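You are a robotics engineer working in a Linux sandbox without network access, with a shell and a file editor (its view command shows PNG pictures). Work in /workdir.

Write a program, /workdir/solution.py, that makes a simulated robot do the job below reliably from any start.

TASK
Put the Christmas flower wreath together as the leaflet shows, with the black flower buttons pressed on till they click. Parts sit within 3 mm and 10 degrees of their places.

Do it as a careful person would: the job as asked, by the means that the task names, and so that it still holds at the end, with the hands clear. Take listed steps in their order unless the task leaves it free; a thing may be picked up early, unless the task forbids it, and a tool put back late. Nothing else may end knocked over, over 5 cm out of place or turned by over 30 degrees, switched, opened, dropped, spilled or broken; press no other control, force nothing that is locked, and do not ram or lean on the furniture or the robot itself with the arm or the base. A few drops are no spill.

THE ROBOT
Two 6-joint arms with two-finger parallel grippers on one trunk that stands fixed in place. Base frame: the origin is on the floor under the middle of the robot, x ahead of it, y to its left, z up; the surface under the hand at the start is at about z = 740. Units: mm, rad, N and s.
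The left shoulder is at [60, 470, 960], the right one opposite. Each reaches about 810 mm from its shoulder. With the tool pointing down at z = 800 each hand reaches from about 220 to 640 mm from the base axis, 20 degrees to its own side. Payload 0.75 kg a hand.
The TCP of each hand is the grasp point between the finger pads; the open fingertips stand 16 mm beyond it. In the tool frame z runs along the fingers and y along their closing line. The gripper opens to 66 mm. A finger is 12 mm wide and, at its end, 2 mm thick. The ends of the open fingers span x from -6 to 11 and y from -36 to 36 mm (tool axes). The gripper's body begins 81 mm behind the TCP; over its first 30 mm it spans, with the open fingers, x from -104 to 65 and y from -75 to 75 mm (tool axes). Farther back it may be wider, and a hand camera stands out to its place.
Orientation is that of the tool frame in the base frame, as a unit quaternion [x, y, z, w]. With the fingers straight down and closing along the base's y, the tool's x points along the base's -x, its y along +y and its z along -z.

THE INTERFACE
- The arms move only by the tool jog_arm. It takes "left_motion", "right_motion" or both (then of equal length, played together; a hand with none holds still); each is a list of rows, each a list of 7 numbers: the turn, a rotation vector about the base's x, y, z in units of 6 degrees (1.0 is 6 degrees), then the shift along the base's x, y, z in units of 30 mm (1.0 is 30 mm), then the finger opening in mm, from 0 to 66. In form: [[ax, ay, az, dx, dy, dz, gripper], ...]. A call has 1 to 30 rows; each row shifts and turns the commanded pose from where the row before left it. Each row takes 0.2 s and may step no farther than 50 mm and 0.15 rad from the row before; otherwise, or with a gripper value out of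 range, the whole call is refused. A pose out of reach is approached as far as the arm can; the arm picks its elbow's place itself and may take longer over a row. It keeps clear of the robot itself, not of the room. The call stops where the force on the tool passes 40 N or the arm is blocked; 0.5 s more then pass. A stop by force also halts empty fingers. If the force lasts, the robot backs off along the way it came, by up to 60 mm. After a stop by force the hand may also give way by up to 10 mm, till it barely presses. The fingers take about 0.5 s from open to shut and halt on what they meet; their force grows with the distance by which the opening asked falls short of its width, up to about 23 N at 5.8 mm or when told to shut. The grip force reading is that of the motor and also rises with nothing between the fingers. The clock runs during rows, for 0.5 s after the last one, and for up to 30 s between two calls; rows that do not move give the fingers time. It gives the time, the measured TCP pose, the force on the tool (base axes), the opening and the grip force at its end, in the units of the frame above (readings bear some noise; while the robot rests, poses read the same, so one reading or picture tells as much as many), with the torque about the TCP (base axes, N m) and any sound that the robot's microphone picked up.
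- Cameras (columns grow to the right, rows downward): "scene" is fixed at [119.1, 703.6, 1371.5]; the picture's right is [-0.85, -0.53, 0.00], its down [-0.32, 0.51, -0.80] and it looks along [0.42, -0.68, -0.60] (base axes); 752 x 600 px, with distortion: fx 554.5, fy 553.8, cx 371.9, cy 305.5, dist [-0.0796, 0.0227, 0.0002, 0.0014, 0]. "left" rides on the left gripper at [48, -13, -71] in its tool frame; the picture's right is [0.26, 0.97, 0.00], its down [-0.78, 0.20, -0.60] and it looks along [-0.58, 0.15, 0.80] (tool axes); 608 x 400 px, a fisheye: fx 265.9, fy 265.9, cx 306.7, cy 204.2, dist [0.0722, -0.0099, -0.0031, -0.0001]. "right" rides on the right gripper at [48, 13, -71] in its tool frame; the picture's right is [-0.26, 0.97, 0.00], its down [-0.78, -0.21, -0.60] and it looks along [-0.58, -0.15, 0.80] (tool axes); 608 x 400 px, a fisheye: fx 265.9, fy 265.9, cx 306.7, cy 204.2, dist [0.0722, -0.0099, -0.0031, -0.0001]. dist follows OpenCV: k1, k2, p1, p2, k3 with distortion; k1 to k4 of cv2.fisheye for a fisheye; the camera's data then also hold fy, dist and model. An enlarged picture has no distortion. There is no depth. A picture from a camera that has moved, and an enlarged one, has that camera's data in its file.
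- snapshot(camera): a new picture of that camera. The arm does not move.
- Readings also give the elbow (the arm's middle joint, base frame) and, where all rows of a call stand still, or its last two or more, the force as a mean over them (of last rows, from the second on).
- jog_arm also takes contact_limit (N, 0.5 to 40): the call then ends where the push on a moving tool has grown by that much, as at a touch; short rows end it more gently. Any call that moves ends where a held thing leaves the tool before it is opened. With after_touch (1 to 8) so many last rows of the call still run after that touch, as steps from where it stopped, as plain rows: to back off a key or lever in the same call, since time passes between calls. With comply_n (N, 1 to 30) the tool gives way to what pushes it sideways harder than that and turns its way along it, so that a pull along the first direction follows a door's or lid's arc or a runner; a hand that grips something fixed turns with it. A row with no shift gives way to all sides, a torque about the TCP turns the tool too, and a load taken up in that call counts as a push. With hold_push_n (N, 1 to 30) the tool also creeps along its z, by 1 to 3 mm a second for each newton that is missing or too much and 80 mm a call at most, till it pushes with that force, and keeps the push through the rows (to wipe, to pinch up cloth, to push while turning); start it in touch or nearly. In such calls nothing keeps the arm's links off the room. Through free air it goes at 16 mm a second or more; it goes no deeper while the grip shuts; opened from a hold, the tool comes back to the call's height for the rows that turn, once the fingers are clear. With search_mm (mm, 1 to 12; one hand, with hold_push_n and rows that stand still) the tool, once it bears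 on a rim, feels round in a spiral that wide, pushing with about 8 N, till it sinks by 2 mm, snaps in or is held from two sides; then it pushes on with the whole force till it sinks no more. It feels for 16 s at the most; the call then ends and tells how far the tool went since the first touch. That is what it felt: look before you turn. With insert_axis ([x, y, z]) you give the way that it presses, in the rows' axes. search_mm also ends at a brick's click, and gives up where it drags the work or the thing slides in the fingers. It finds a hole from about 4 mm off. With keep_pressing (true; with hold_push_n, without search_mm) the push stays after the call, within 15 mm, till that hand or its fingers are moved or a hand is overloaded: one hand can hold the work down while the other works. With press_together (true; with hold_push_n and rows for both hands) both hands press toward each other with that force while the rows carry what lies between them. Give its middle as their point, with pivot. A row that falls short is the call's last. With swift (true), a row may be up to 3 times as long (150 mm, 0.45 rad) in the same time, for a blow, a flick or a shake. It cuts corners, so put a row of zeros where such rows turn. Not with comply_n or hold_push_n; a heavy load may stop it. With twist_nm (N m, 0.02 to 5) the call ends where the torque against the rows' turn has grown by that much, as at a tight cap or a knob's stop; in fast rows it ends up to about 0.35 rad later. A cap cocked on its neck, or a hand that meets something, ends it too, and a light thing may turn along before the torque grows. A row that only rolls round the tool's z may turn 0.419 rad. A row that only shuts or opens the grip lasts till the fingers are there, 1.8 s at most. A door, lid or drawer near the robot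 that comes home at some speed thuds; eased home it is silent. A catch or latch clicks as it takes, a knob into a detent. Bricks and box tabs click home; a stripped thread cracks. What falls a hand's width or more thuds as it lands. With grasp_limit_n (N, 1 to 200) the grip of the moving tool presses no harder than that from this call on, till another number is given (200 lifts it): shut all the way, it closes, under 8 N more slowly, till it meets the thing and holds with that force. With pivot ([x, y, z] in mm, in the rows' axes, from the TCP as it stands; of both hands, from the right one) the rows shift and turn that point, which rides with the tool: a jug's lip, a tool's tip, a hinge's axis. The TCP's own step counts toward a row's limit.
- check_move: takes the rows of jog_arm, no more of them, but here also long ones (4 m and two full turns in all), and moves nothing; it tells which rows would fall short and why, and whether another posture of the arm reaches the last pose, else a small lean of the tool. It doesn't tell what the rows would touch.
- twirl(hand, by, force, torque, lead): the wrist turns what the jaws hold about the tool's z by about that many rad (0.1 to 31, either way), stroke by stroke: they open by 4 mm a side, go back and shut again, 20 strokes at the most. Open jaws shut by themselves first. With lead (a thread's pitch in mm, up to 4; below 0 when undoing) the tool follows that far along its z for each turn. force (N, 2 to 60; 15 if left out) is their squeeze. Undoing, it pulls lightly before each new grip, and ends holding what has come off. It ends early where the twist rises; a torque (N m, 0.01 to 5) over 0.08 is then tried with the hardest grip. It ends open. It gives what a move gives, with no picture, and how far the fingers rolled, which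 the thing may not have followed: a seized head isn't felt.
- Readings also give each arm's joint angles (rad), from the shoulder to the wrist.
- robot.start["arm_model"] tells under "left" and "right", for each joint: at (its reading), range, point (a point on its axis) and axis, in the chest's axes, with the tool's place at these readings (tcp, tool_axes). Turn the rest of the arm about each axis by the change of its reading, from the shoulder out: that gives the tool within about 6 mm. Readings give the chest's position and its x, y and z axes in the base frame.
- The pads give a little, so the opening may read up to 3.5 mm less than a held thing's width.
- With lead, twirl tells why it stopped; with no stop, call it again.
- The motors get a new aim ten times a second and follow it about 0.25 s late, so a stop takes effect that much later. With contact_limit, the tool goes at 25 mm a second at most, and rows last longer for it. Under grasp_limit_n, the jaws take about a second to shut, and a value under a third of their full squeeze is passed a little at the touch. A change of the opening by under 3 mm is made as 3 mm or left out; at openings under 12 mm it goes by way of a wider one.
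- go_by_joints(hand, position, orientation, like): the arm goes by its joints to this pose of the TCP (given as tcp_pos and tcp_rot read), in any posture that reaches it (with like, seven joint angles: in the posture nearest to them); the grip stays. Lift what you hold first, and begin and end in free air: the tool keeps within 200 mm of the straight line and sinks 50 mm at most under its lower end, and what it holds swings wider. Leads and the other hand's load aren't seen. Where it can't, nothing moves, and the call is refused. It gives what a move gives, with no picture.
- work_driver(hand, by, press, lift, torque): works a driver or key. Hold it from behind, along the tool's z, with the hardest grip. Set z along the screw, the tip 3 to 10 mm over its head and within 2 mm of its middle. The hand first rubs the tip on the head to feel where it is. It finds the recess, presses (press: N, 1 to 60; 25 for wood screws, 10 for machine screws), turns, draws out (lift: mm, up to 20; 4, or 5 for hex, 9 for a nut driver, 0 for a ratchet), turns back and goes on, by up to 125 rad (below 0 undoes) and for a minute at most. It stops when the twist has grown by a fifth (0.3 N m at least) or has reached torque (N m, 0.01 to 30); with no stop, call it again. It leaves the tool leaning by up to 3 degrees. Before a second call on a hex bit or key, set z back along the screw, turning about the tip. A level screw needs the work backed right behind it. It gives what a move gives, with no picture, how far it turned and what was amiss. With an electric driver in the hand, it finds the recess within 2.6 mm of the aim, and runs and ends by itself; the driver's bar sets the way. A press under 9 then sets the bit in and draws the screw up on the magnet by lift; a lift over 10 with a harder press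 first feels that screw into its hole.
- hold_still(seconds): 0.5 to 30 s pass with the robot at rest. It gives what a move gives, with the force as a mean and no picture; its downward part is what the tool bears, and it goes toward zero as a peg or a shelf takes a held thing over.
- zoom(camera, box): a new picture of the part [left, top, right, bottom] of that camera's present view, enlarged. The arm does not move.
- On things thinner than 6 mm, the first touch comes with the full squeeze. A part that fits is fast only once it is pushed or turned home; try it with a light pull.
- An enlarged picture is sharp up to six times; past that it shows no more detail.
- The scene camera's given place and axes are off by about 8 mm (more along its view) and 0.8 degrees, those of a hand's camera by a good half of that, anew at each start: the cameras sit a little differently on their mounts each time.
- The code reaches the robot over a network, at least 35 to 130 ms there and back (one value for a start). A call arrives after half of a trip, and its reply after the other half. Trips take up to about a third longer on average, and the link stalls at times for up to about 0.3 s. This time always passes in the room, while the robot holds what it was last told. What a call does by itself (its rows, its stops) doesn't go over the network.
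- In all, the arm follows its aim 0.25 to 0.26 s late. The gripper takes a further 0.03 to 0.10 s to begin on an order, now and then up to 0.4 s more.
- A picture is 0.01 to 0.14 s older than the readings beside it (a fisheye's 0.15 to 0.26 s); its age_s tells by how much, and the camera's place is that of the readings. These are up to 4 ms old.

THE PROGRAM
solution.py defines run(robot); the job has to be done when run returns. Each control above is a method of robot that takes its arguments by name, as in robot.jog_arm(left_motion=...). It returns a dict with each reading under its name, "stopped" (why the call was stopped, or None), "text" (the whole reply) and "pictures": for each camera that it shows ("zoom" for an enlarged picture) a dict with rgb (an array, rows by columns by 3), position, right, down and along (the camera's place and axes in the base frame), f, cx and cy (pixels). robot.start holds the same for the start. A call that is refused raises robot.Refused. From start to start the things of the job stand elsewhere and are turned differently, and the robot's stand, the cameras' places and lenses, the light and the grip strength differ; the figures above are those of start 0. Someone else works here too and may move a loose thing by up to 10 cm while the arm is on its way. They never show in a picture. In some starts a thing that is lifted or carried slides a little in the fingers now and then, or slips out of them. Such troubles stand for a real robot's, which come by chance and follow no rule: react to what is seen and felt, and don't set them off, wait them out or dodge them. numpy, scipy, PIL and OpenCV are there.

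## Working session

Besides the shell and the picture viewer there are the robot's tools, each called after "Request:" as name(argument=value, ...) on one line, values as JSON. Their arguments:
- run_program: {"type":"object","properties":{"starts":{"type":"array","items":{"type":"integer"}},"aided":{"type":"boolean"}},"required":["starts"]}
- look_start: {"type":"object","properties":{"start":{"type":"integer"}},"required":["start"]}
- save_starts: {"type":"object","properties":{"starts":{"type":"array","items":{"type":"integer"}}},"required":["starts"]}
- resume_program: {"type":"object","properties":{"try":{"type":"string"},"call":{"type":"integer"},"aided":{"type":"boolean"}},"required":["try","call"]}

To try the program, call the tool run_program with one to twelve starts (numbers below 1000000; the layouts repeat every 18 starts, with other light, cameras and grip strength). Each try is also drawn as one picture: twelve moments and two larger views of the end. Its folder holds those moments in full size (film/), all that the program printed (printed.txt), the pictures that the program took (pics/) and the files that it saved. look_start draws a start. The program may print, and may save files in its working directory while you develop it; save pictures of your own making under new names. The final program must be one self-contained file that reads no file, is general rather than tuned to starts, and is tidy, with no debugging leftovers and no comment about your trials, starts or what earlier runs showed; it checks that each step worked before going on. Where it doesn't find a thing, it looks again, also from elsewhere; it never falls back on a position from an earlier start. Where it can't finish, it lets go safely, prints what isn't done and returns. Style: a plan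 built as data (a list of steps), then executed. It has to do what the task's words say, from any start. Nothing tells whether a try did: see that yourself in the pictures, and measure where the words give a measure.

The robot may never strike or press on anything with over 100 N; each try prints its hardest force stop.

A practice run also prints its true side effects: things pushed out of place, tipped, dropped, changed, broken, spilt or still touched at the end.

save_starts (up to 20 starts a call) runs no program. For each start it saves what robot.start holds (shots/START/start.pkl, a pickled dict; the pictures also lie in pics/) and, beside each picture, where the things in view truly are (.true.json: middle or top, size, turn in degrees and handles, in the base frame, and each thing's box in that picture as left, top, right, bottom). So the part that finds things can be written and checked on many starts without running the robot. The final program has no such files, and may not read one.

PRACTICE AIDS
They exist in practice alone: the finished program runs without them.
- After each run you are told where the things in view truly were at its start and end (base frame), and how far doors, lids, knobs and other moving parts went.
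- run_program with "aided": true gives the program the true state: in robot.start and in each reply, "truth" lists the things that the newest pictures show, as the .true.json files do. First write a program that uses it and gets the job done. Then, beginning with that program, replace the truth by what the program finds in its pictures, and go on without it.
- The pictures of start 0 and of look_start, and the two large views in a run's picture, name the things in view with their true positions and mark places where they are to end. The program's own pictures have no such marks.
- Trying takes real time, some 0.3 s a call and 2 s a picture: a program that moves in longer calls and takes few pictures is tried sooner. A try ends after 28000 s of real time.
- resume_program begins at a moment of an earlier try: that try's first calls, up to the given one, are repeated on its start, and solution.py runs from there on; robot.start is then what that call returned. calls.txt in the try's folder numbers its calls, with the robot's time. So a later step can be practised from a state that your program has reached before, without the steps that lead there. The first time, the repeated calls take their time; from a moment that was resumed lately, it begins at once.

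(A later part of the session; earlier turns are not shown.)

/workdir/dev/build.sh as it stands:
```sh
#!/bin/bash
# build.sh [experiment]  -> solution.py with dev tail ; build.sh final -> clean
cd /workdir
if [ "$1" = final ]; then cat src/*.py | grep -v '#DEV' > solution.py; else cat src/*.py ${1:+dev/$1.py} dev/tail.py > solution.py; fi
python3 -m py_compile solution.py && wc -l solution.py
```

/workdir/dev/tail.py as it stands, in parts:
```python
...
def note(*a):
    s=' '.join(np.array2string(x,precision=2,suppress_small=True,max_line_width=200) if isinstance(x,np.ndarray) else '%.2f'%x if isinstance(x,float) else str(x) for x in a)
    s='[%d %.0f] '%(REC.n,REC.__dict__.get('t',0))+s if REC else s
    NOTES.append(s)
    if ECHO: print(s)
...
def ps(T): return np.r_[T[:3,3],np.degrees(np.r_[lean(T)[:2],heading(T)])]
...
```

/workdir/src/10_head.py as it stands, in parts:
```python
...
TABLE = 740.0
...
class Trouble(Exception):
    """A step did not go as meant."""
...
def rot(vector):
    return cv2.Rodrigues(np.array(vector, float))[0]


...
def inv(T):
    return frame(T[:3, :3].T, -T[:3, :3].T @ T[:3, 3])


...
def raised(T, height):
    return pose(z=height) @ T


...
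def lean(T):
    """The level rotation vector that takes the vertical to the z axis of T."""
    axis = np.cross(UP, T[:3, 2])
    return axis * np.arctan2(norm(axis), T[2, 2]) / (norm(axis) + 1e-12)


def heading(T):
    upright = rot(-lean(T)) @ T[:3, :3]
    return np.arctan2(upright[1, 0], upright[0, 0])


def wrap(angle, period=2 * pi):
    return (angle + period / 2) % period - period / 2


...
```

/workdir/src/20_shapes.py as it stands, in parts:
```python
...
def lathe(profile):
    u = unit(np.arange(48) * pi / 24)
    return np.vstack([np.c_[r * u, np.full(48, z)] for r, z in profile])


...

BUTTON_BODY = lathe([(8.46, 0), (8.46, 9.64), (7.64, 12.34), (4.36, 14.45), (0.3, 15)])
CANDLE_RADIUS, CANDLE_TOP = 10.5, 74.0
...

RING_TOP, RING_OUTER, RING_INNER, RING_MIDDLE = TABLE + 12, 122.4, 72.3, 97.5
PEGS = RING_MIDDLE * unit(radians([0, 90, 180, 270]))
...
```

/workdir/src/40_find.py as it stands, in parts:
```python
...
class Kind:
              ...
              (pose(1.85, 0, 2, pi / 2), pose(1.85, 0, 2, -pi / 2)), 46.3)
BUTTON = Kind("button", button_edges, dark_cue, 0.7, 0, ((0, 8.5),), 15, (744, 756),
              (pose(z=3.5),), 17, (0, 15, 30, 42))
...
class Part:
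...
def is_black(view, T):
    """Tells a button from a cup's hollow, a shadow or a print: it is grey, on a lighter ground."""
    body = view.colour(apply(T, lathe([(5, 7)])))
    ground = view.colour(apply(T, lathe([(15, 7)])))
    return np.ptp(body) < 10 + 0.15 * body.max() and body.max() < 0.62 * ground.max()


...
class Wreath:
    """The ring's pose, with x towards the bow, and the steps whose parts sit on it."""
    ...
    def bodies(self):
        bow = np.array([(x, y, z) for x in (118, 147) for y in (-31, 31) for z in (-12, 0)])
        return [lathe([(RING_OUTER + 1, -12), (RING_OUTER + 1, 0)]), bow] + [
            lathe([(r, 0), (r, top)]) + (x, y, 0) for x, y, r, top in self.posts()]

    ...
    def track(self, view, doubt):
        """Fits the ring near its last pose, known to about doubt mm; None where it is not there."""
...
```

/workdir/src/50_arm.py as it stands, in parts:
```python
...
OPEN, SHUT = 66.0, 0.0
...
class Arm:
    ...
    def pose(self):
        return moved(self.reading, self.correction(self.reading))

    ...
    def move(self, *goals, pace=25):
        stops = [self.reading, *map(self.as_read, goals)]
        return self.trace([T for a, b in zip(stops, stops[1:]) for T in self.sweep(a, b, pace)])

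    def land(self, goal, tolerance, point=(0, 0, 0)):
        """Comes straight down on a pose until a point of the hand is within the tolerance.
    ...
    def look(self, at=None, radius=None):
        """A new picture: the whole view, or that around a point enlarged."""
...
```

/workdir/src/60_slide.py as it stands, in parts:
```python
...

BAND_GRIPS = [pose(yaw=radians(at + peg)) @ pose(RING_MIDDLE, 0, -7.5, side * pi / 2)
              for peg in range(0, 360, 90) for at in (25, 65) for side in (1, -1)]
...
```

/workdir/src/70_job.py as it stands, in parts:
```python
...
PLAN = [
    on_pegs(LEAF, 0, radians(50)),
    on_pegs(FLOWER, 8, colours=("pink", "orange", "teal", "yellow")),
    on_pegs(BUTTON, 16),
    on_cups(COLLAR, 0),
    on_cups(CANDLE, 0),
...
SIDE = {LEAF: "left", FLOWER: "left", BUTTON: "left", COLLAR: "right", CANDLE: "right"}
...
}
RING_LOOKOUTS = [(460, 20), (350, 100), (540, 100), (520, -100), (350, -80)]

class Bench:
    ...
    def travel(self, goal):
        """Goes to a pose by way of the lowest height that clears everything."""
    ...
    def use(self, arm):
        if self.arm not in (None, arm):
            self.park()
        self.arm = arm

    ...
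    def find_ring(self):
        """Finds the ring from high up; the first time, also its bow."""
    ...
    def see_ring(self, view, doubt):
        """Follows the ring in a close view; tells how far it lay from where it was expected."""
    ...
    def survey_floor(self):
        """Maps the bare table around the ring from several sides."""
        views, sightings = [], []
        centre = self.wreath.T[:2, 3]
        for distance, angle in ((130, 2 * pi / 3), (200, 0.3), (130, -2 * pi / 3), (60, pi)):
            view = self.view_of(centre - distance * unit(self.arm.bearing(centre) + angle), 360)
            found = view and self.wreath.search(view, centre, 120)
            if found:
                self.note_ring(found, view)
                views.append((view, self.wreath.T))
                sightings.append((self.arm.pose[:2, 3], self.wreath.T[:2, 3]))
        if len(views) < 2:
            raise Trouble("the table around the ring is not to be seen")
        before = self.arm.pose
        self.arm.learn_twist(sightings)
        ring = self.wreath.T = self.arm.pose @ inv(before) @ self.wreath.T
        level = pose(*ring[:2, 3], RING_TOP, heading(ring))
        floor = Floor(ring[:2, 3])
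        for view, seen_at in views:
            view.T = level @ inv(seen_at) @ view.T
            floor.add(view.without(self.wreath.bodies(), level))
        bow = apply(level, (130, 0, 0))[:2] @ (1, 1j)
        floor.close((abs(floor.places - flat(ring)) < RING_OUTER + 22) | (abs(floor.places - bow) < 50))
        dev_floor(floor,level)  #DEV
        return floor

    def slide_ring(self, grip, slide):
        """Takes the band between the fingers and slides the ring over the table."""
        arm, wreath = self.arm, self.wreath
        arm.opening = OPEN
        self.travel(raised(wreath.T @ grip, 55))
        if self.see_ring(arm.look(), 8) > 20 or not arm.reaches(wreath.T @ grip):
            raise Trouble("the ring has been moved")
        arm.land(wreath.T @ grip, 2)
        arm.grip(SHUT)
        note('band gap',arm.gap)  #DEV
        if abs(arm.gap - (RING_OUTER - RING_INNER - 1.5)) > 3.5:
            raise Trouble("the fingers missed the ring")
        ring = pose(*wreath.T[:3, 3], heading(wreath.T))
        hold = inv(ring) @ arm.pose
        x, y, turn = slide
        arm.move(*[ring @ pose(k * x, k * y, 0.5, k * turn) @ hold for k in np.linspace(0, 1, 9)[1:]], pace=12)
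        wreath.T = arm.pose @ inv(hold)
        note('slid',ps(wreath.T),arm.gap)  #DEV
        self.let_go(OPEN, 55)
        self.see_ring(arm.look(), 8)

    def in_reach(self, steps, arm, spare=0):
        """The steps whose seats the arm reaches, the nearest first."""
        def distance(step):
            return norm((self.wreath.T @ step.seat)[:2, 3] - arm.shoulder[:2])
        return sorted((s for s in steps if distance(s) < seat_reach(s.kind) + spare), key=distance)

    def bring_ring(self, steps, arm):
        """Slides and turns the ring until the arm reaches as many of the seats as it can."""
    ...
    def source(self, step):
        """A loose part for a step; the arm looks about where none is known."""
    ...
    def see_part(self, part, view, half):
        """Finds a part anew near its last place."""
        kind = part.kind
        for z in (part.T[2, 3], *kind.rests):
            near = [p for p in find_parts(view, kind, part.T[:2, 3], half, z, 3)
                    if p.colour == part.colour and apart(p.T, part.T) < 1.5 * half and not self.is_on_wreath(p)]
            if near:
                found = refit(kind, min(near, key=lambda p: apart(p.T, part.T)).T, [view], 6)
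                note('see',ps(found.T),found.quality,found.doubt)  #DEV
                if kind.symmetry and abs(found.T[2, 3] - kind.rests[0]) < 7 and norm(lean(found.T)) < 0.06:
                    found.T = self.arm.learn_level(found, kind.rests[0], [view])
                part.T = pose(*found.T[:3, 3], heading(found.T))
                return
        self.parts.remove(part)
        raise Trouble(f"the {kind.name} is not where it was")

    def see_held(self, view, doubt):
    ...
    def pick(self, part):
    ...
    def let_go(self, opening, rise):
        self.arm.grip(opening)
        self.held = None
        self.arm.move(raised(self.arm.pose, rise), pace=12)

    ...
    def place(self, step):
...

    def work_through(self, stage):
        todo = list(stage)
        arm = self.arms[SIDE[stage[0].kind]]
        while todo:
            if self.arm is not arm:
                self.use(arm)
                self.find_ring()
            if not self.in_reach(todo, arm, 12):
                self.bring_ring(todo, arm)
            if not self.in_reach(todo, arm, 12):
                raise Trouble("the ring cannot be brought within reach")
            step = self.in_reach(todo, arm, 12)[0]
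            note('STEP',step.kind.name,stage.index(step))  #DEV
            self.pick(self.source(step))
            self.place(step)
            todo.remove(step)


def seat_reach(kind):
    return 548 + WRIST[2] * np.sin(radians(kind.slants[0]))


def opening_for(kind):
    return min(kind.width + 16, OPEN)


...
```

View /workdir/pics/a.png

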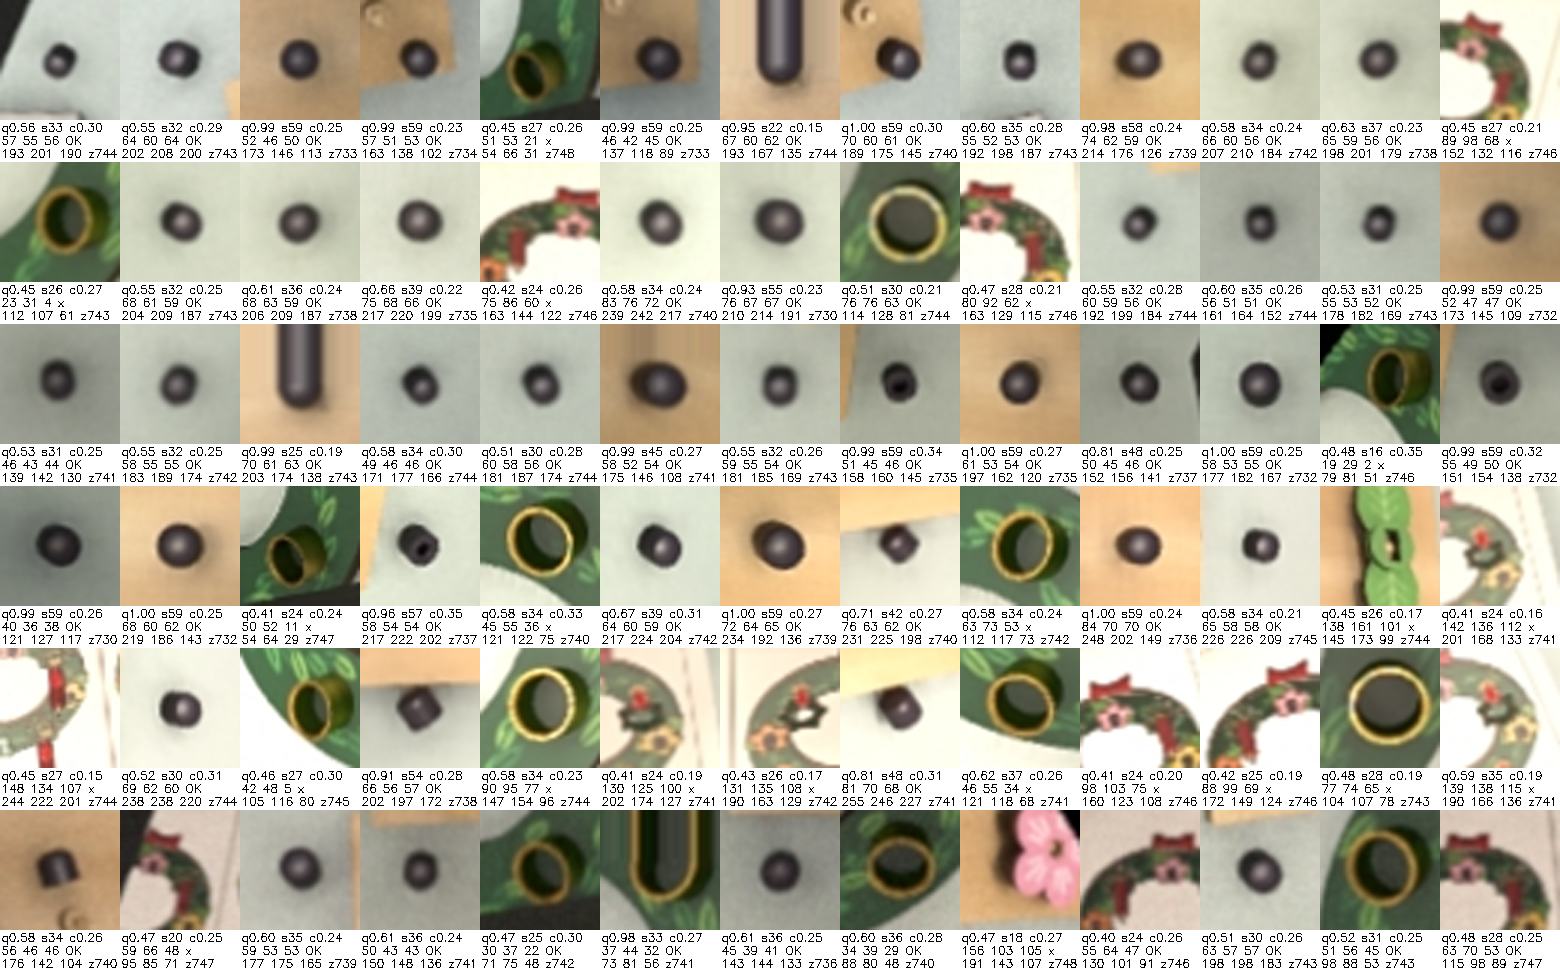

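```bash
cd /workdir && python3 - <<'E'
import re
p='src/40_find.py'; s=open(p).read()
s=s.replace('BUTTON = Kind("button", button_edges, dark_cue, 0.7,','BUTTON = Kind("button", button_edges, dark_cue, 0.48,')
s=s.replace('body.max() < 0.62 * ground.max()','body.max() < 0.5 * ground.max()')
open(p,'w').write(s)
p='src/20_shapes.py'; s=open(p).read()
s=s.replace('lathe([(8.46, 0), (8.46, 9.64), (7.64, 12.34), (4.36, 14.45), (0.3, 15)])','lathe([(8.1, 0), (8.1, 9.64), (7.3, 12.34), (4.2, 14.45), (0.3, 15)])')
open(p,'w').write(s)
E
dev/build.sh x3
```

```text
1510 solution.py
```

Request:
run_program(starts=[0])

```text
start 0: the program ran to its end; ended at 15 s after 11 calls; force stops 0; side effects: none; picture: runs/014_start0/film.png
truly, at the start (base frame, mm): wreath ring middle [527.0, -50.0, 759.0], turned -88.0 degrees; wooden leaf pair middle [363.0, 386.0, 760.0], turned -171.0 degrees; pink wooden flower middle [541.0, 350.0, 760.0], turned 99.0 degrees; holly collar middle [369.0, -314.0, 761.0], turned 131.0 degrees; red battery candle middle [535.0, -248.0, 794.0], turned 101.0 degrees; wooden leaf pair middle [373.0, 323.0, 760.0], turned -171.0 degrees; orange wooden flower middle [455.0, 402.0, 760.0], turned 124.0 degrees; holly collar middle [388.0, -412.0, 761.0], turned 131.0 degrees; red battery candle middle [545.0, -303.0, 794.0], turned 101.0 degrees; wooden leaf pair middle [383.0, 260.0, 760.0], turned -171.0 degrees; teal wooden flower middle [475.0, 275.0, 760.0], turned 149.0 degrees; holly collar middle [458.0, -297.0, 761.0], turned 131.0 degrees; red battery candle middle [556.0, -358.0, 794.0], turned 101.0 degrees; wooden leaf pair middle [393.0, 196.0, 760.0], turned -171.0 degrees; yellow wooden flower middle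 [559.0, 222.0, 760.0], turned 174.0 degrees; holly collar middle [476.0, -395.0, 761.0], turned 131.0 degrees
truly, at the end (base frame, mm): wreath ring middle [527.0, -50.0, 759.0], turned -88.0 degrees; wooden leaf pair middle [363.0, 386.0, 760.0], turned -171.0 degrees; pink wooden flower middle [541.0, 350.0, 760.0], turned 99.0 degrees; holly collar middle [369.0, -314.0, 761.0], turned 131.0 degrees; wooden leaf pair middle [373.0, 323.0, 760.0], turned -171.0 degrees; orange wooden flower middle [455.0, 402.0, 760.0], turned 124.0 degrees; holly collar middle [388.0, -412.0, 761.0], turned 131.0 degrees; wooden leaf pair middle [383.0, 260.0, 760.0], turned -171.0 degrees; teal wooden flower middle [475.0, 275.0, 760.0], turned 149.0 degrees; red battery candle middle [556.0, -358.0, 794.0], turned 101.0 degrees; wooden leaf pair middle [393.0, 196.0, 760.0], turned -171.0 degrees; holly collar middle [476.0, -395.0, 761.0], turned 131.0 degrees; red battery candle middle [566.0, -413.0, 794.0], turned 101.0 degrees; flower button middle [337.0, 133.0, 747.0], turned 114.0 degrees; flower button middle [553.0, 432.0, 755.0], turned -98.0 degrees; candle board middle [462.0, -347.0, 750.0], turned -79.0 degrees
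Traceback (most recent call last):
  File "solution.py", line 1501, in run
    try: _run(REC)
         ~~~~^^^^^
  File "solution.py", line 1462, in run
    bench.prepare()
    ~~~~~~~~~~~~~^^
  File "solution.py", line 1144, in prepare
    self.find_ring()
    ~~~~~~~~~~~~~~^^
  File "solution.py", line 1156, in find_ring
    places = [self.wreath.T[:2, 3]] * known + RING_LOOKOUTS
              ~~~~~~~~~~~~~^^^^^^^
TypeError: 'NoneType' object is not subscriptable
```

```bash
cd /workdir && python3 - <<'E'
p='src/70_job.py'; s=open(p).read()
s=s.replace('places = [self.wreath.T[:2, 3]] * known + RING_LOOKOUTS','places = [self.wreath.T[:2, 3], *RING_LOOKOUTS] if known else RING_LOOKOUTS')
open(p,'w').write(s)
E
dev/build.sh x3; python3 -m pyflakes solution.py 2>&1 | head
```

```text
1510 solution.py
python3.13: No module named pyflakes
```

Request:
run_program(starts=[0])

```text
start 0: the program ran to its end; ended at 74 s after 39 calls; force stops 0; side effects: none; picture: runs/015_start0/film.png
truly, at the start (base frame, mm): wreath ring middle [527.0, -50.0, 759.0], turned -88.0 degrees; wooden leaf pair middle [363.0, 386.0, 760.0], turned -171.0 degrees; pink wooden flower middle [541.0, 350.0, 760.0], turned 99.0 degrees; holly collar middle [369.0, -314.0, 761.0], turned 131.0 degrees; red battery candle middle [535.0, -248.0, 794.0], turned 101.0 degrees; wooden leaf pair middle [373.0, 323.0, 760.0], turned -171.0 degrees; orange wooden flower middle [455.0, 402.0, 760.0], turned 124.0 degrees; holly collar middle [388.0, -412.0, 761.0], turned 131.0 degrees; red battery candle middle [545.0, -303.0, 794.0], turned 101.0 degrees; wooden leaf pair middle [383.0, 260.0, 760.0], turned -171.0 degrees; teal wooden flower middle [475.0, 275.0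, 760.0], turned 149.0 degrees; holly collar middle [458.0, -297.0, 761.0], turned 131.0 degrees; red battery candle middle [556.0, -358.0, 794.0], turned 101.0 degrees; wooden leaf pair middle [393.0, 196.0, 760.0], turned -171.0 degrees; yellow wooden flower middle [559.0, 222.0, 760.0], turned 174.0 degrees; holly collar middle [476.0, -395.0, 761.0], turned 131.0 degrees
truly, at the end (base frame, mm): wreath ring middle [519.0, 10.0, 759.0], turned -87.0 degrees; wooden leaf pair middle [363.0, 386.0, 760.0], turned -171.0 degrees; holly collar middle [369.0, -314.0, 761.0], turned 131.0 degrees; red battery candle middle [535.0, -248.0, 794.0], turned 101.0 degrees; wooden leaf pair middle [373.0, 323.0, 760.0], turned -171.0 degrees; orange wooden flower middle [455.0, 402.0, 760.0], turned 124.0 degrees; holly collar middle [388.0, -412.0, 761.0], turned 131.0 degrees; red battery candle middle [545.0, -303.0, 794.0], turned 101.0 degrees; wooden leaf pair middle [383.0, 260.0, 760.0], turned -171.0 degrees; teal wooden flower middle [475.0, 275.0, 760.0], turned 149.0 degrees; holly collar middle [458.0, -297.0, 761.0], turned 131.0 degrees; red battery candle middle [556.0, -358.0, 794.0], turned 101.0 degrees; wooden leaf pair middle [393.0, 196.0, 760.0], turned -171.0 degrees; yellow wooden flower middle [559.0, 222.0, 760.0], turned 174.0 degrees; holly collar middle [476.0, -395.0, 761.0], turned 131.0 degrees; red battery candle middle [566.0, -413.0, 794.0], turned 101.0 degrees
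Traceback (most recent call last):
  File "solution.py", line 1501, in run
    try: _run(REC)
         ~~~~^^^^^
  File "solution.py", line 1464, in run
    bench.work_through(stage)
    ~~~~~~~~~~~~~~~~~~^^^^^^^
  File "solution.py", line 1442, in work_through
    self.bring_ring(todo, arm)
    ~~~~~~~~~~~~~~~^^^^^^^^^^^
  File "solution.py", line 1249, in bring_ring
    self.slide_ring(grip, slide)
    ~~~~~~~~~~~~~~~^^^^^^^^^^^^^
  File "solution.py", line 1215, in slide_ring
    raise Trouble("the ring has been moved")
<run_path>.Trouble: the ring has been moved
```

```bash
cd /workdir && cat runs/015_start0/notes.txt | cut -c1-190 | grep -v found | head -80; ls runs/015_start0 runs/015_start0/pics | grep -v json
```

```text
[13 20] ring [526.71 -50.35 748.33   2.63   2.51  -2.02] q 0.77 489 marks 161 284 [0.16 0.11 0.29 0.26 0.28 0.2 ]
[20 35] ring [ 540.75  -53.66  753.29    0.14   -0.98 -178.31] q 0.75 507 marks 166 300 [0.14 0.14 0.26 0.23 0.23 0.18]
[22 39] colour 204.0 108.5 62.0 0.3274648
[22 39] colour 235.0 159.5 172.5 -0.208
[24 42] colour 226.5 149.0 166.0 -0.28099173
[24 42] colour 254.0 252.5 130.0 0.98790324
[24 42] colour 247.0 132.0 75.0 0.33139536
[26 48] ring [ 537.88  -55.2   752.43    0.01    0.03 -178.38] q 0.79 502 marks 168 298 [0.17 0.11 0.25 0.22 0.2  0.17]
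[28 51] ring [ 535.88  -57.    750.34   -0.15    0.02 -178.46] q 0.68 465 marks 123 297 [0.36 0.3  0.55 0.3  0.3  0.32]
[30 54] ring [ 537.06  -53.7   751.84   -0.19   -0.03 -178.36] q 0.77 357 marks 110 209 [0.21 0.23 0.37 0.28 0.26 0.22]
[32 56] ring [ 537.07  -54.29  752.1    -0.03    0.07 -178.46] q 0.79 474 marks 151 270 [0.14 0.14 0.24 0.23 0.22 0.19]
[32 56] twist 0.00 0.77 [0.17 0.38 0.53 0.12]
[32 56] plan -7.82 0.00 7 575 2.02 ('right', (np.float64(54.98762130469998), np.float64(-26.236644283347378), np.float64(-0.7853981633974483)))
[35 66] ring [540.63 -55.02 752.03  -0.11   0.23 178.03] q 0.82 528 marks 193 312 [0.13 0.12 0.28 0.27 0.27 0.17]
[37 70] ring [543.88 -50.42 753.46   0.03  -0.07 171.46] q 0.03 5 marks 4 91 [1.19 1.02 1.71 1.46 1.59 1.33]
[39 74] ring [538.18   5.5  752.45  -0.07  -0.02 178.73] q 0.75 438 marks 142 256 [0.15 0.17 0.33 0.29 0.28 0.21]
[39 74] Traceback (most recent call last):
  File "solution.py", line 1501, in run
    try: _run(REC)
         ~~~~^^^^^
  File "solution.py", line 1464, in run
    bench.work_through(stage)
    ~~~~~~~~~~~~~~~~~~^^^^^^^
  File "solution.py", line 1442, in work_through
    self.bring_ring(todo, arm)
    ~~~~~~~~~~~~~~~^^^^^^^^^^^
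  File "solution.py", line 1249, in bring_ring
    self.slide_ring(grip, slide)
    ~~~~~~~~~~~~~~~^^^^^^^^^^^^^
  File "solution.py", line 1215, in slide_ring
    raise Trouble("the ring has been moved")
<run_path>.Trouble: the ring has been moved

[39 74] cpu 5.15
runs/015_start0:
calls.txt
film
film.png
floor032.png
log.pkl
notes.txt
pics
printed.txt
solution.py

runs/015_start0/pics:
000_left.png
000_right.png
000_scene.png
006_left.png
013_right.png
016_right.png
018_right.png
021_right.png
025_left.png
027_left.png
030_left.png
033_left.png
035_left.png
038_left.png
040_left.png
044_right.png
047_right.png
049_right.png
```

View /workdir/runs/015_start0/film.png

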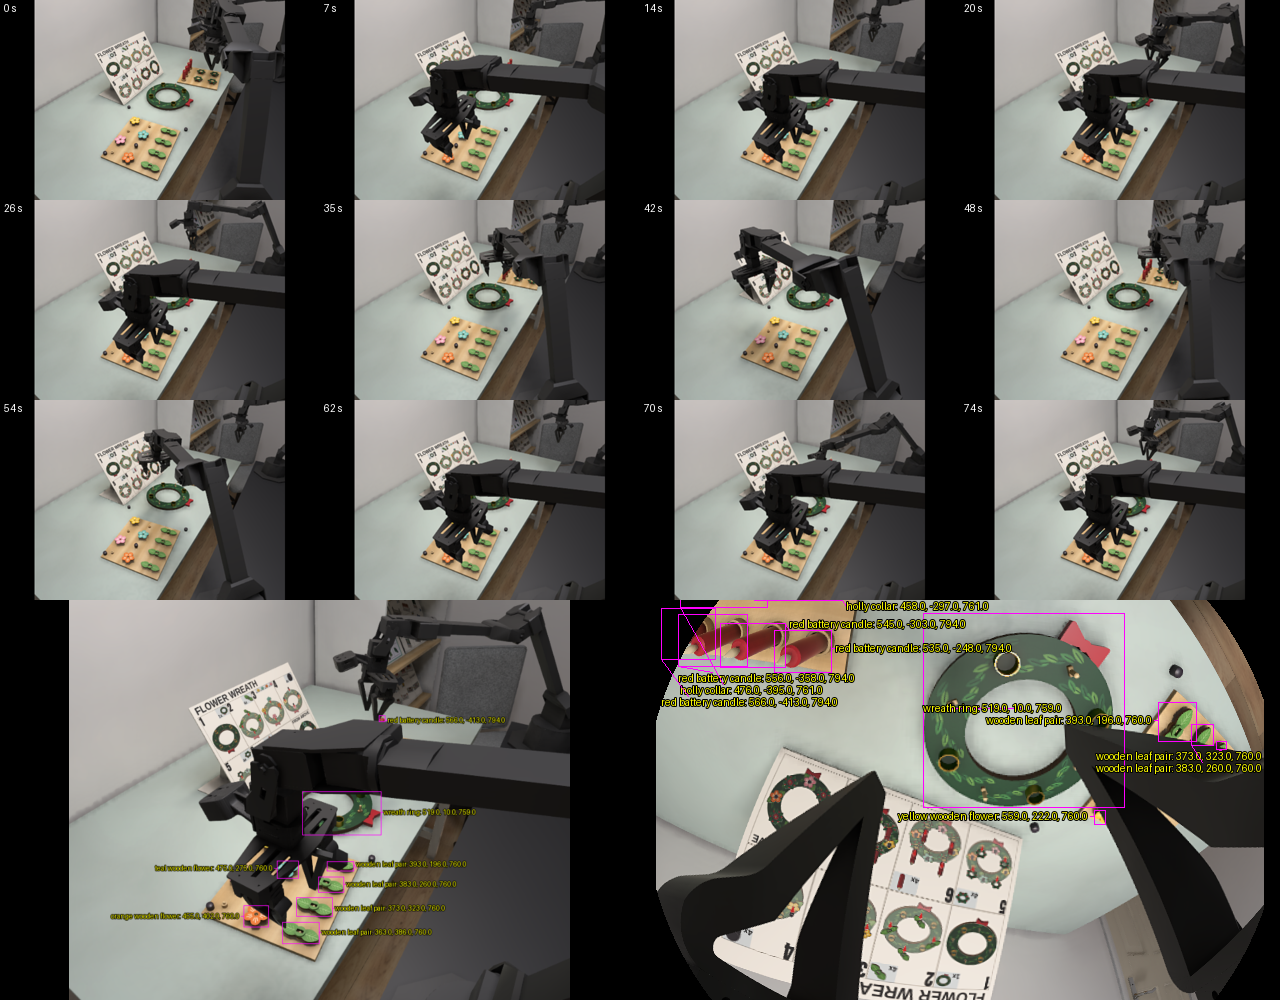

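```bash
cd /workdir && python3 - <<'E'
p='src/70_job.py'; s=open(p).read()
a=s.index('    def work_through(self, stage):'); b=s.index('def seat_reach')
s=s[:a]+'''    def advance(self, todo):
        """Mounts one of the parts that are still to go on."""
        arm = self.arms[SIDE[todo[0].kind]]
        if self.arm is not arm:
            self.use(arm)
            self.find_ring()
        if not self.in_reach(todo, arm, 12):
            self.bring_ring(todo, arm)
        if not self.in_reach(todo, arm, 12):
            raise Trouble("the ring cannot be brought within reach")
        step = self.in_reach(todo, arm, 12)[0]
        note('STEP',step.kind.name,step.colour,ps(step.seat))  #DEV
        self.pick(self.source(step))
        self.place(step)

    def put_back(self):
        arm, held = self.arm, self.held
        self.travel(raised(self.picked_at @ inv(held.T), 35))
        arm.land(raised(self.picked_at @ inv(held.T), 1), 1)
        self.parts.append(Part(held.kind, self.picked_at, held.colour))
        self.let_go(opening_for(held.kind), 35)

    def recover(self):
        """Gets the hand empty and clear after a trouble, and finds the ring anew."""
        arm = self.arm
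        if self.held and arm.gap > 5:
            arm.move(raised(arm.pose, 40), pace=8)
            self.put_back()
        else:
            self.let_go(min(max(arm.opening, arm.gap + 14), OPEN), 40 * (arm.pose[2, 3] < TABLE + 120))
        self.find_ring()

    def work_through(self, stage):
        troubles = 0
        while todo := [step for step in stage if step not in self.wreath.done]:
            try:
                self.advance(todo)
            except Trouble as trouble:
                note('TROUBLE',trouble)  #DEV
                troubles += 1
                if troubles > PATIENCE:
                    raise
                self.recover()


'''+s[b:]
s=s.replace('''RING_LOOKOUTS = [''','''PATIENCE = 3
RING_LOOKOUTS = [''')
s=s.replace('''        self.parts.remove(part)
        self.held = Part(kind, inv''','''        self.parts.remove(part)
        self.picked_at = part.T
        self.held = Part(kind, inv''')
open(p,'w').write(s)
E
dev/build.sh x3
```

```text
1539 solution.py
```

Request:
run_program(starts=[0])

```text
start 0: the program ran to its end; ended at 320 s after 175 calls; force stops 0; side effects: none; picture: runs/016_start0/film.png
truly, at the start (base frame, mm): wreath ring middle [527.0, -50.0, 759.0], turned -88.0 degrees; wooden leaf pair middle [363.0, 386.0, 760.0], turned -171.0 degrees; pink wooden flower middle [541.0, 350.0, 760.0], turned 99.0 degrees; holly collar middle [369.0, -314.0, 761.0], turned 131.0 degrees; red battery candle middle [535.0, -248.0, 794.0], turned 101.0 degrees; wooden leaf pair middle [373.0, 323.0, 760.0], turned -171.0 degrees; orange wooden flower middle [455.0, 402.0, 760.0], turned 124.0 degrees; holly collar middle [388.0, -412.0, 761.0], turned 131.0 degrees; red battery candle middle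 [545.0, -303.0, 794.0], turned 101.0 degrees; wooden leaf pair middle [383.0, 260.0, 760.0], turned -171.0 degrees; teal wooden flower middle [475.0, 275.0, 760.0], turned 149.0 degrees; holly collar middle [458.0, -297.0, 761.0], turned 131.0 degrees; red battery candle middle [556.0, -358.0, 794.0], turned 101.0 degrees; wooden leaf pair middle [393.0, 196.0, 760.0], turned -171.0 degrees; yellow wooden flower middle [559.0, 222.0, 760.0], turned 174.0 degrees; holly collar middle [476.0, -395.0, 761.0], turned 131.0 degrees
truly, at the end (base frame, mm): wreath ring middle [427.0, 12.0, 759.0], turned 86.0 degrees; wooden leaf pair middle [409.0, -84.0, 758.0], turned -44.0 degrees; pink wooden flower middle [541.0, 350.0, 760.0], turned 99.0 degrees; holly collar middle [369.0, -314.0, 761.0], turned 131.0 degrees; wooden leaf pair middle [513.0, 5.0, 758.0], turned -135.0 degrees; orange wooden flower middle [455.0, 402.0, 760.0], turned 124.0 degrees; holly collar middle [388.0, -412.0, 761.0], turned 131.0 degrees; red battery candle middle [545.0, -303.0, 794.0], turned 101.0 degrees; wooden leaf pair middle [319.0, 19.0, 758.0], turned -134.0 degrees; teal wooden flower middle [474.0, 275.0, 760.0], turned 149.0 degrees; red battery candle middle [556.0, -358.0, 794.0], turned 101.0 degrees; wooden leaf pair middle [423.0, 109.0, 758.0], turned 136.0 degrees; yellow wooden flower middle [559.0, 222.0, 760.0], turned 174.0 degrees; holly collar middle [476.0, -395.0, 761.0], turned 131.0 degrees; red battery candle middle [566.0, -413.0, 794.0], turned 101.0 degrees; flower button middle [663.0, 146.0, 747.0], turned 140.0 degrees
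```

```bash
cd /workdir && cat runs/016_start0/notes.txt | cut -c1-150 | grep -v 'found\|colour' | sed -n '8,110p'
```

```text
[32 56] plan -6.78 0.00 7 465 3.18 ('right', (np.float64(55.3270562710253), np.float64(-18.19111993206576), np.float64(-0.5235987755982988)))
[35 66] ring [540.84 -55.17 751.73  -0.12   0.18 178.  ] q 0.83 531 marks 196 312 [0.13 0.12 0.28 0.27 0.27 0.17]
[37 71] ring [541.08 -55.78 754.45   0.36  -0.24 177.  ] q 0.79 172 marks 63 95 [0.09 0.13 0.24 0.27 0.24 0.16]
[38 74] land [-0.3   0.2  -0.15 -0.79  2.84  0.63] [-0.12  0.08 -0.06 -0.31  1.14  0.25]
[39 75] band gap 51.50
[40 78] slid [490.43 -41.75 751.84  -0.33  -0.26 146.6 ] 51.10
[43 82] ring [489.05 -44.95 754.37   0.34  -0.24 144.84] q 0.79 175 marks 64 93 [0.07 0.15 0.24 0.28 0.2  0.17]
[46 92] ring [490.22 -41.68 751.87  -0.03   0.23 150.25] q 0.77 496 marks 156 284 [0.14 0.13 0.27 0.26 0.25 0.19]
[46 92] plan -12.02 0.00 7 110 -20.97 ('left', (np.float64(73.43178145057753), np.float64(-31.745448067315383), np.float64(0.5235987755982988)))
[48 96] ring [491.58 -41.38 753.4   -0.22  -0.69 150.07] q 0.68 281 marks 87 188 [0.08 0.07 0.11 0.17 0.13 0.12]
[49 99] land [-0.27 -0.18 -0.06 -2.16 -0.12 -2.73] [-0.11 -0.07 -0.03 -0.86 -0.05 -1.09]
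[50 100] band gap 51.50
[51 103] slid [444.96  22.62 751.97   0.01   0.03 179.8 ] 51.50
[54 106] ring [444.42  23.29 752.52   0.18  -0.01 179.53] q 0.67 287 marks 96 198 [0.07 0.08 0.12 0.18 0.11 0.11]
[54 106] plan -34.68 33.67 7 0 inf None
[54 106] STEP leaf pair None [ -0.  -97.5   0.    0.    0.  -40. ]
[56 111] see [363.05 384.76 756.24  -0.42   0.51   8.58] 0.77 [0.26 0.17 0.64 0.02 0.01 0.  ]
[57 114] land [ 3.4   0.16  2.3   4.05 -8.63  5.19] [ 1.25 -0.    0.9   0.76 -3.5   0.98]
[58 116] land [ 1.69 -0.29  1.12  2.73 -4.81 -0.92] [ 1.93 -0.12  1.34  1.85 -5.42  0.61]
[59 119] land [ 0.62 -0.41  0.14 -0.48 -1.71 -2.92] [ 2.18 -0.29  1.4   1.66 -6.11 -0.55]
[60 119] at grip [-0.53  0.63 -0.57] [ 0.14  0.07 -0.12] 0.77
[61 120] gap 19.80
[64 126] held [-0.38  0.13 -1.94  0.6   0.09 -0.07] 0.71 gap 19.80
[64 126] ring [443.52  23.84 752.39   0.01   0.26 179.67] q 0.74 190 marks 76 138 [0.09 0.13 0.15 0.25 0.2  0.15]
[65 128] land [-2.07  0.48 -2.46 -2.49  2.84  0.39] [ 1.35 -0.09  0.42  0.66 -4.97 -0.4 ]
[66 131] land [-0.28 -0.08 -0.35  1.25  4.32 -4.04] [ 1.24 -0.13  0.28  1.16 -3.24 -2.01]
[67 131] held [-0.37  0.13 -1.91  0.61  0.19 -0.02] 0.79 gap 19.80
[67 131] ring [443.67  23.89 752.11   0.08  -0.04 179.68] q 0.70 169 marks 77 138 [0.09 0.12 0.14 0.22 0.18 0.13]
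[67 131] misfit [-0.19 -0.05 26.41] [ 0.21  0.3  -0.19]
[68 134] force [ 0.4 -0.7 11.1]
[69 134] held [-0.97  0.16 -1.85  0.43  5.94  0.22] 0.74 gap 19.80
[69 134] ring [443.53  24.02 752.05   0.03   0.06 179.66] q 0.75 150 marks 59 94 [0.09 0.11 0.13 0.19 0.15 0.14]
[69 134] misfit [0.68 0.18 4.46] [3.62 4.56 0.04]
[71 138] land [ 0.1  -0.11  2.12  3.05 -1.01  3.21] [ 1.28 -0.17  1.13  2.38 -3.64 -0.73]
[72 140] land [-1.02 -0.27 -0.15 -1.48  5.68 -1.48] [ 0.87 -0.28  1.07  1.79 -1.37 -1.32]
[73 143] land [ 0.23 -0.01  0.03  0.61  0.06  0.5 ] [ 0.96 -0.28  1.08  2.04 -1.35 -1.12]
[74 143] held [-1.13  0.15 -1.65  0.68  6.54  0.3 ] 0.75 gap 19.80
[74 143] ring [443.54  23.74 752.43  -0.1    0.01 179.59] q 0.71 167 marks 72 132 [0.1  0.13 0.13 0.2  0.17 0.14]
[74 143] misfit [-0.21  0.08 26.9 ] [0.72 0.3  0.19]
[75 146] force [-4.3  1.8  6.6]
[76 146] held [-1.12  0.12 -1.42  0.57  5.99  0.36] 0.63 gap 19.80
[76 146] ring [443.67  23.81 752.56  -0.05  -0.02 179.7 ] q 0.73 148 marks 58 100 [0.09 0.12 0.12 0.18 0.14 0.14]
[76 146] misfit [0.25 0.46 0.7 ] [0.42 0.06 0.14]
[79 149] ring [443.52  23.85 752.12   0.09   0.02 179.63] q 0.72 224 marks 96 167 [0.09 0.09 0.12 0.18 0.13 0.11]
[79 149] CHECK leaf pair [-0.32 -0.35  0.74 -0.09 -0.28  0.33] 0.71
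[79 149] STEP leaf pair None [97.5  0.   0.   0.   0.  50. ]
[81 152] see [373.15 320.72 755.31  -0.39   0.05   8.55] 0.77 [0.27 0.17 0.66 0.02 0.01 0.  ]
[82 154] land [ 2.18  0.15  1.48  4.8  -6.97 -0.47] [ 1.83 -0.22  1.67  3.96 -4.14 -1.31]
[83 157] land [ 1.15  0.24  0.4  -1.63 -3.71 -0.49] [ 2.29 -0.12  1.83  3.31 -5.62 -1.5 ]
[84 157] at grip [-1.56  0.7  -0.35] [ 0.29  0.13 -0.16] 0.77
[85 159] gap 19.80
[88 166] held [-1.49  0.22 -1.87  0.81  0.54 -0.  ] 0.76 gap 19.80
[88 166] ring [444.74  23.29 752.13  -0.05   0.03 179.69] q 0.67 154 marks 40 86 [0.17 0.21 0.27 0.29 0.38 0.36]
[89 168] land [-0.92  0.28 -1.56 -1.54  7.05  1.16] [ 1.92 -0.01  1.21  2.69 -2.8  -1.04]
[90 171] land [-1.32  0.19 -1.58 -4.39  1.41  1.13] [ 1.4   0.06  0.57  0.93 -2.24 -0.59]
[91 174] land [-0.75 -0.01  0.23 -2.4   1.12 -0.68] [ 1.1   0.06  0.67 -0.03 -1.79 -0.86]
[92 176] land [-0.4   0.25 -1.85 -0.14  2.81  1.15] [ 0.94  0.16 -0.07 -0.09 -0.66 -0.4 ]
[93 179] land [-0.63  0.59  0.65  1.56  0.54 -0.67] [ 0.68  0.39  0.19  0.54 -0.45 -0.67]
[94 179] held [-1.5   0.17 -1.77  0.74  0.47 -0.06] 0.82 gap 19.80
[94 179] ring [444.51  23.59 751.92   0.01   0.03 179.71] q 0.69 112 marks 16 38 [0.16 0.21 0.24 0.29 0.33 0.35]
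[94 179] misfit [-0.72 -0.14 27.81] [ 0.03  0.04 -0.12]
[95 181] force [ 1.5 -2.3  8.9]
[96 181] held [-1.53  0.2  -1.78  0.99  0.67 -0.07] 0.66 gap 19.80
[96 181] ring [444.63  23.33 751.93  -0.06  -0.04 179.69] q 0.67 83 marks 7 20 [0.12 0.2  0.24 0.34 0.31 0.42]
[96 181] misfit [-0.44  0.38  0.07] [-0.17 -0.23 -0.1 ]
[99 185] ring [444.9   23.51 752.23  -0.07   0.05 179.62] q 0.68 143 marks 30 69 [0.11 0.14 0.24 0.26 0.25 0.2 ]
[99 185] CHECK leaf pair [-0.25  0.42  0.12  0.19  0.34 -0.  ] 0.70
[101 188] ring [443.35  22.75 752.18   0.22   0.22 179.9 ] q 0.79 443 marks 151 272 [0.16 0.14 0.32 0.3  0.3  0.21]
[103 191] ring [442.12  23.   751.76   0.05   0.32 179.78] q 0.70 302 marks 107 210 [0.38 0.41 1.09 0.63 0.44 0.31]
[105 194] ring [444.79  23.64 751.57  -0.08  -0.02 179.76] q 0.79 364 marks 122 210 [0.22 0.2  0.46 0.41 0.36 0.27]
[107 196] ring [444.41  22.69 752.56  -0.06   0.06 179.74] q 0.79 443 marks 150 256 [0.16 0.14 0.28 0.34 0.33 0.24]
[107 196] twist 0.73 0.20 [0.67 1.04 1.07 0.55]
[107 196] plan -29.48 0.00 7 339 -22.15 ('left', (np.float64(15.99999072556718), np.float64(0.017227355113632815), np.float64(1.0471975511965976)))
[109 201] ring [445.31  22.88 753.16  -0.25  -0.21 179.78] q 0.71 273 marks 97 178 [0.08 0.07 0.1  0.13 0.16 0.11]
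[110 204] land [ 0.04 -0.52 -0.11  0.92  0.16 -1.03] [ 0.7   0.19  0.14  0.9  -0.38 -1.08]
[111 206] band gap 51.50
[112 210] slid [ 428.16   23.52  748.82    0.09    0.39 -120.45] 49.60
[115 214] ring [ 425.3    13.62  751.83    0.02    0.08 -130.47] q 0.74 294 marks 111 186 [0.06 0.08 0.1  0.15 0.11 0.1 ]
[115 214] plan -32.32 0.00 7 200 -24.99 ('left', (np.float64(-6.086036258648204), np.float64(-5.192317657695779), np.float64(1.832595714594046)))
[117 218] ring [ 424.83   13.26  752.21   -0.25    0.11 -130.37] q 0.72 174 marks 63 116 [0.15 0.07 0.2  0.19 0.29 0.16]
[118 220] land [ 0.15 -0.1  -0.12  3.62  0.7   1.42] [ 0.76  0.15  0.1   2.35 -0.1  -0.52]
[119 222] band gap 51.50
[120 226] slid [422.61  20.14 751.82   0.17  -0.11 -26.43] 51.80
[123 230] ring [418.67   1.44 752.25  -0.7    0.17 -29.96] q 0.56 112 marks 4 74 [0.1  0.29 0.24 0.41 0.21 0.43]
[125 235] ring [419.03   2.77 752.52  -0.04   0.1  -43.72] q 0.81 497 marks 193 300 [0.12 0.12 0.27 0.31 0.31 0.17]
[125 235] plan -34.32 19.00 7 0 inf None
[125 235] STEP leaf pair None [ -97.5    0.     0.     0.     0.  -130. ]
[127 239] see [382.27 256.88 755.29  -0.45   0.31   8.85] 0.77 [0.26 0.18 0.65 0.02 0.01 0.  ]
[128 242] land [  1.46   0.28   1.23  -3.38 -10.26  -2.37] [ 1.34  0.26  0.59  1.   -4.21 -1.47]
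[129 244] land [-0.22 -0.2   0.94  2.1  -1.04  3.82] [ 1.25  0.18  0.96  1.84 -4.63  0.06]
[130 244] at grip [ 0.67  0.41 -1.2 ] [ 0.23  0.07 -0.39] 0.78
[131 246] gap 19.80
[134 251] held [ 0.64  0.13 -2.64  0.48 -0.01 -0.36] 0.66 gap 19.80
[134 251] ring [418.29   2.74 752.23  -0.31   0.06 -43.98] q 0.74 182 marks 70 130 [0.11 0.14 0.16 0.15 0.31 0.16]
[135 253] land [-0.17 -0.36  0.57  3.13  3.1  -1.13] [ 1.18  0.03  1.19  3.09 -3.38 -0.39]
[136 253] held [ 0.6   0.16 -2.57  0.72  0.13 -0.28] 0.78 gap 19.80
[136 253] ring [418.29   2.59 751.51  -0.08   0.17 -44.05] q 0.74 171 marks 82 138 [0.11 0.11 0.14 0.15 0.23 0.13]
[136 253] misfit [-0.5   0.25 27.9 ] [ 0.45 -0.04  0.09]
[137 256] force [-0.8 -1.2  8.7]
[138 256] held [ 0.59  0.14 -2.46  0.51  0.22 -0.28] 0.70 gap 19.80
[138 256] ring [418.46   3.04 751.97  -0.03   0.1  -44.02] q 0.76 146 marks 62 96 [0.11 0.11 0.14 0.17 0.2  0.14]
[138 256] misfit [ 0.26 -0.2   0.47] [0.33 0.03 0.05]
[141 259] ring [418.35   2.61 752.24  -0.08   0.05 -43.98] q 0.76 233 marks 107 172 [0.09 0.08 0.13 0.14 0.17 0.1 ]
```

View /workdir/runs/016_start0/film.png

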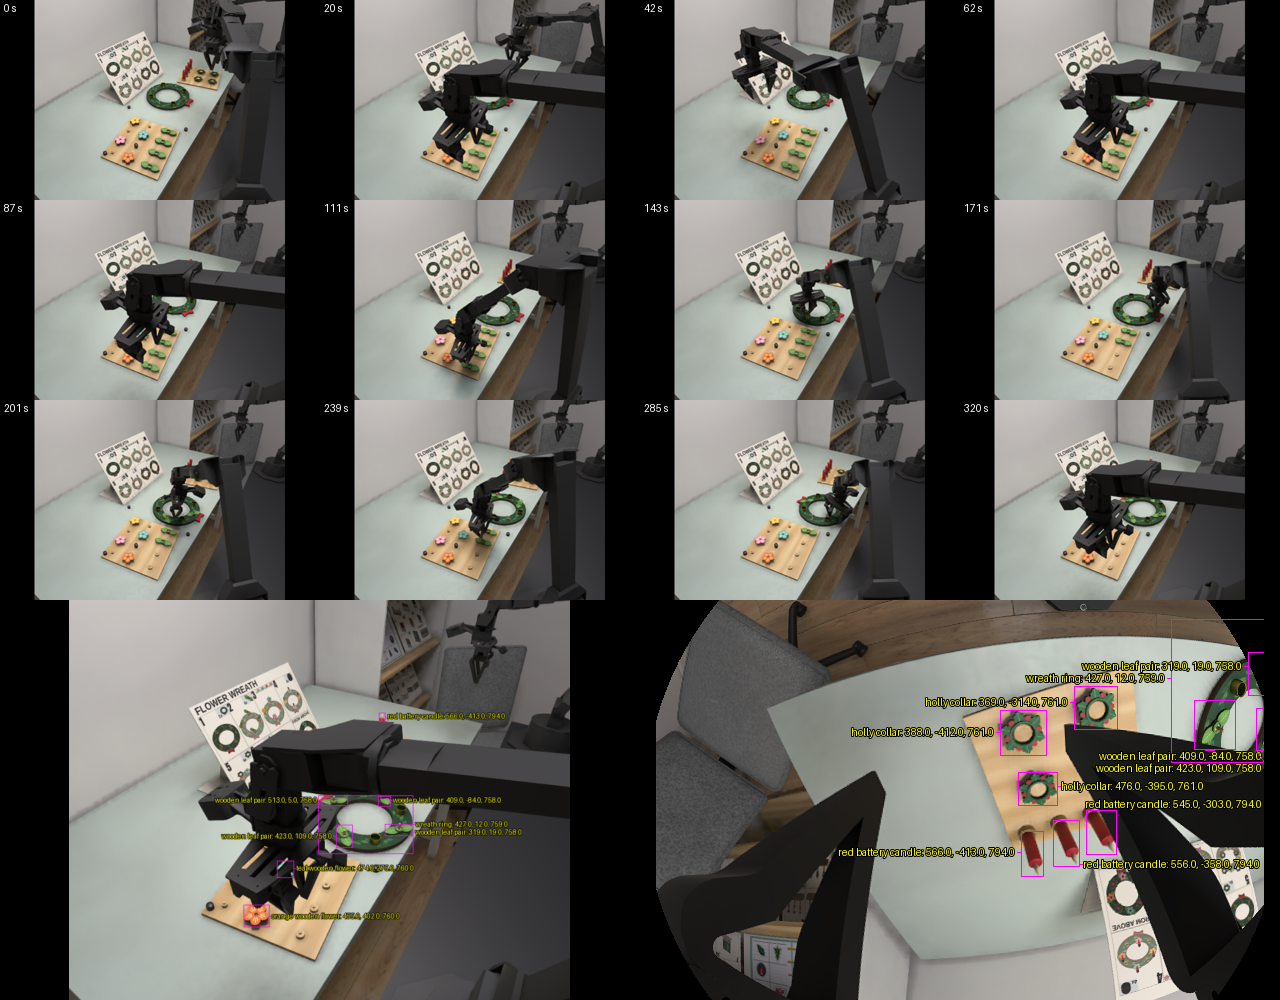

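```bash
cd /workdir && python3 - <<'E'
p='src/70_job.py'; s=open(p).read()
a=s.index('        ring = pose(*wreath.T[:3, 3], heading(wreath.T))\n        hold'); b=s.index('    def in_reach')
s=s[:a]+'''        start, (x, y, turn) = upright(wreath.T), slide
        pieces = int(max(np.hypot(x, y) / 70, abs(turn) / radians(25))) + 1
        for piece in range(pieces):
            hold = inv(upright(wreath.T)) @ arm.pose
            path = [start @ pose(k * x, k * y, 0.5, k * turn) @ hold
                    for k in (piece + np.array([0.33, 0.67, 1])) / pieces]
            if not all(map(arm.reaches, path)) or abs(wrap(heading(hold) - heading(grip))) > radians(18):
                break
            arm.move(*path, pace=12)
            wreath.T = arm.pose @ inv(hold)
            note('slid',ps(wreath.T),arm.gap)  #DEV
            found = wreath.track(arm.look(), 8)
            if not found:
                break
            wreath.T = found.T
        self.let_go(OPEN, 55)
        self.see_ring(arm.look(), 8)

'''+s[b:]
s=s.replace('level = pose(*ring[:2, 3], RING_TOP, heading(ring))','level = pose(*ring[:2, 3], RING_TOP, heading(ring))')
s=s.replace('part.T = pose(*found.T[:3, 3], heading(found.T))','part.T = upright(found.T)')
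open(p,'w').write(s)
p='src/10_head.py'; s=open(p).read()
s=s.replace('''    upright = rot(-lean(T)) @ T[:3, :3]
    return np.arctan2(upright[1, 0], upright[0, 0])
''','''    axes = rot(-lean(T)) @ T[:3, :3]
    return np.arctan2(axes[1, 0], axes[0, 0])


def upright(T):
    return pose(*T[:3, 3], heading(T))
''')
open(p,'w').write(s)
p='src/20_shapes.py'; s=open(p).read()
s=s.replace('TABLE + 12, 122.4','TABLE + 14, 122.4')
open(p,'w').write(s)
p='src/40_find.py'; s=open(p).read()
s=s.replace('for z in (-12, 0)])','for z in (-14, 0)])').replace('(RING_OUTER + 1, -12)','(RING_OUTER + 1, -14)')
open(p,'w').write(s)
p='src/60_slide.py'; s=open(p).read()
s=s.replace('pose(RING_MIDDLE, 0, -7.5,','pose(RING_MIDDLE, 0, -9,')
open(p,'w').write(s)
E
cat > dev/stage.sh <<'E'
#!/bin/bash
# stage.sh a b : build with PLAN[a:b], earlier stages taken as done
cd /workdir
cat > dev/x3.py <<EOF
_done=[s for st in PLAN[:$1] for s in st]; PLAN=PLAN[$1:$2]
def _init(self): self.T,self.done=None,list(_done)
Wreath.__init__=_init
$3
EOF
dev/build.sh x3
E
chmod +x dev/stage.sh; dev/stage.sh 1 2; tail -3 runs/016_start0/calls.txt | cut -c1-200
```

```text
1555 solution.py
173 314.6 s jog_arm
174 314.7 s snapshot
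175 319.6 s jog_arm
```

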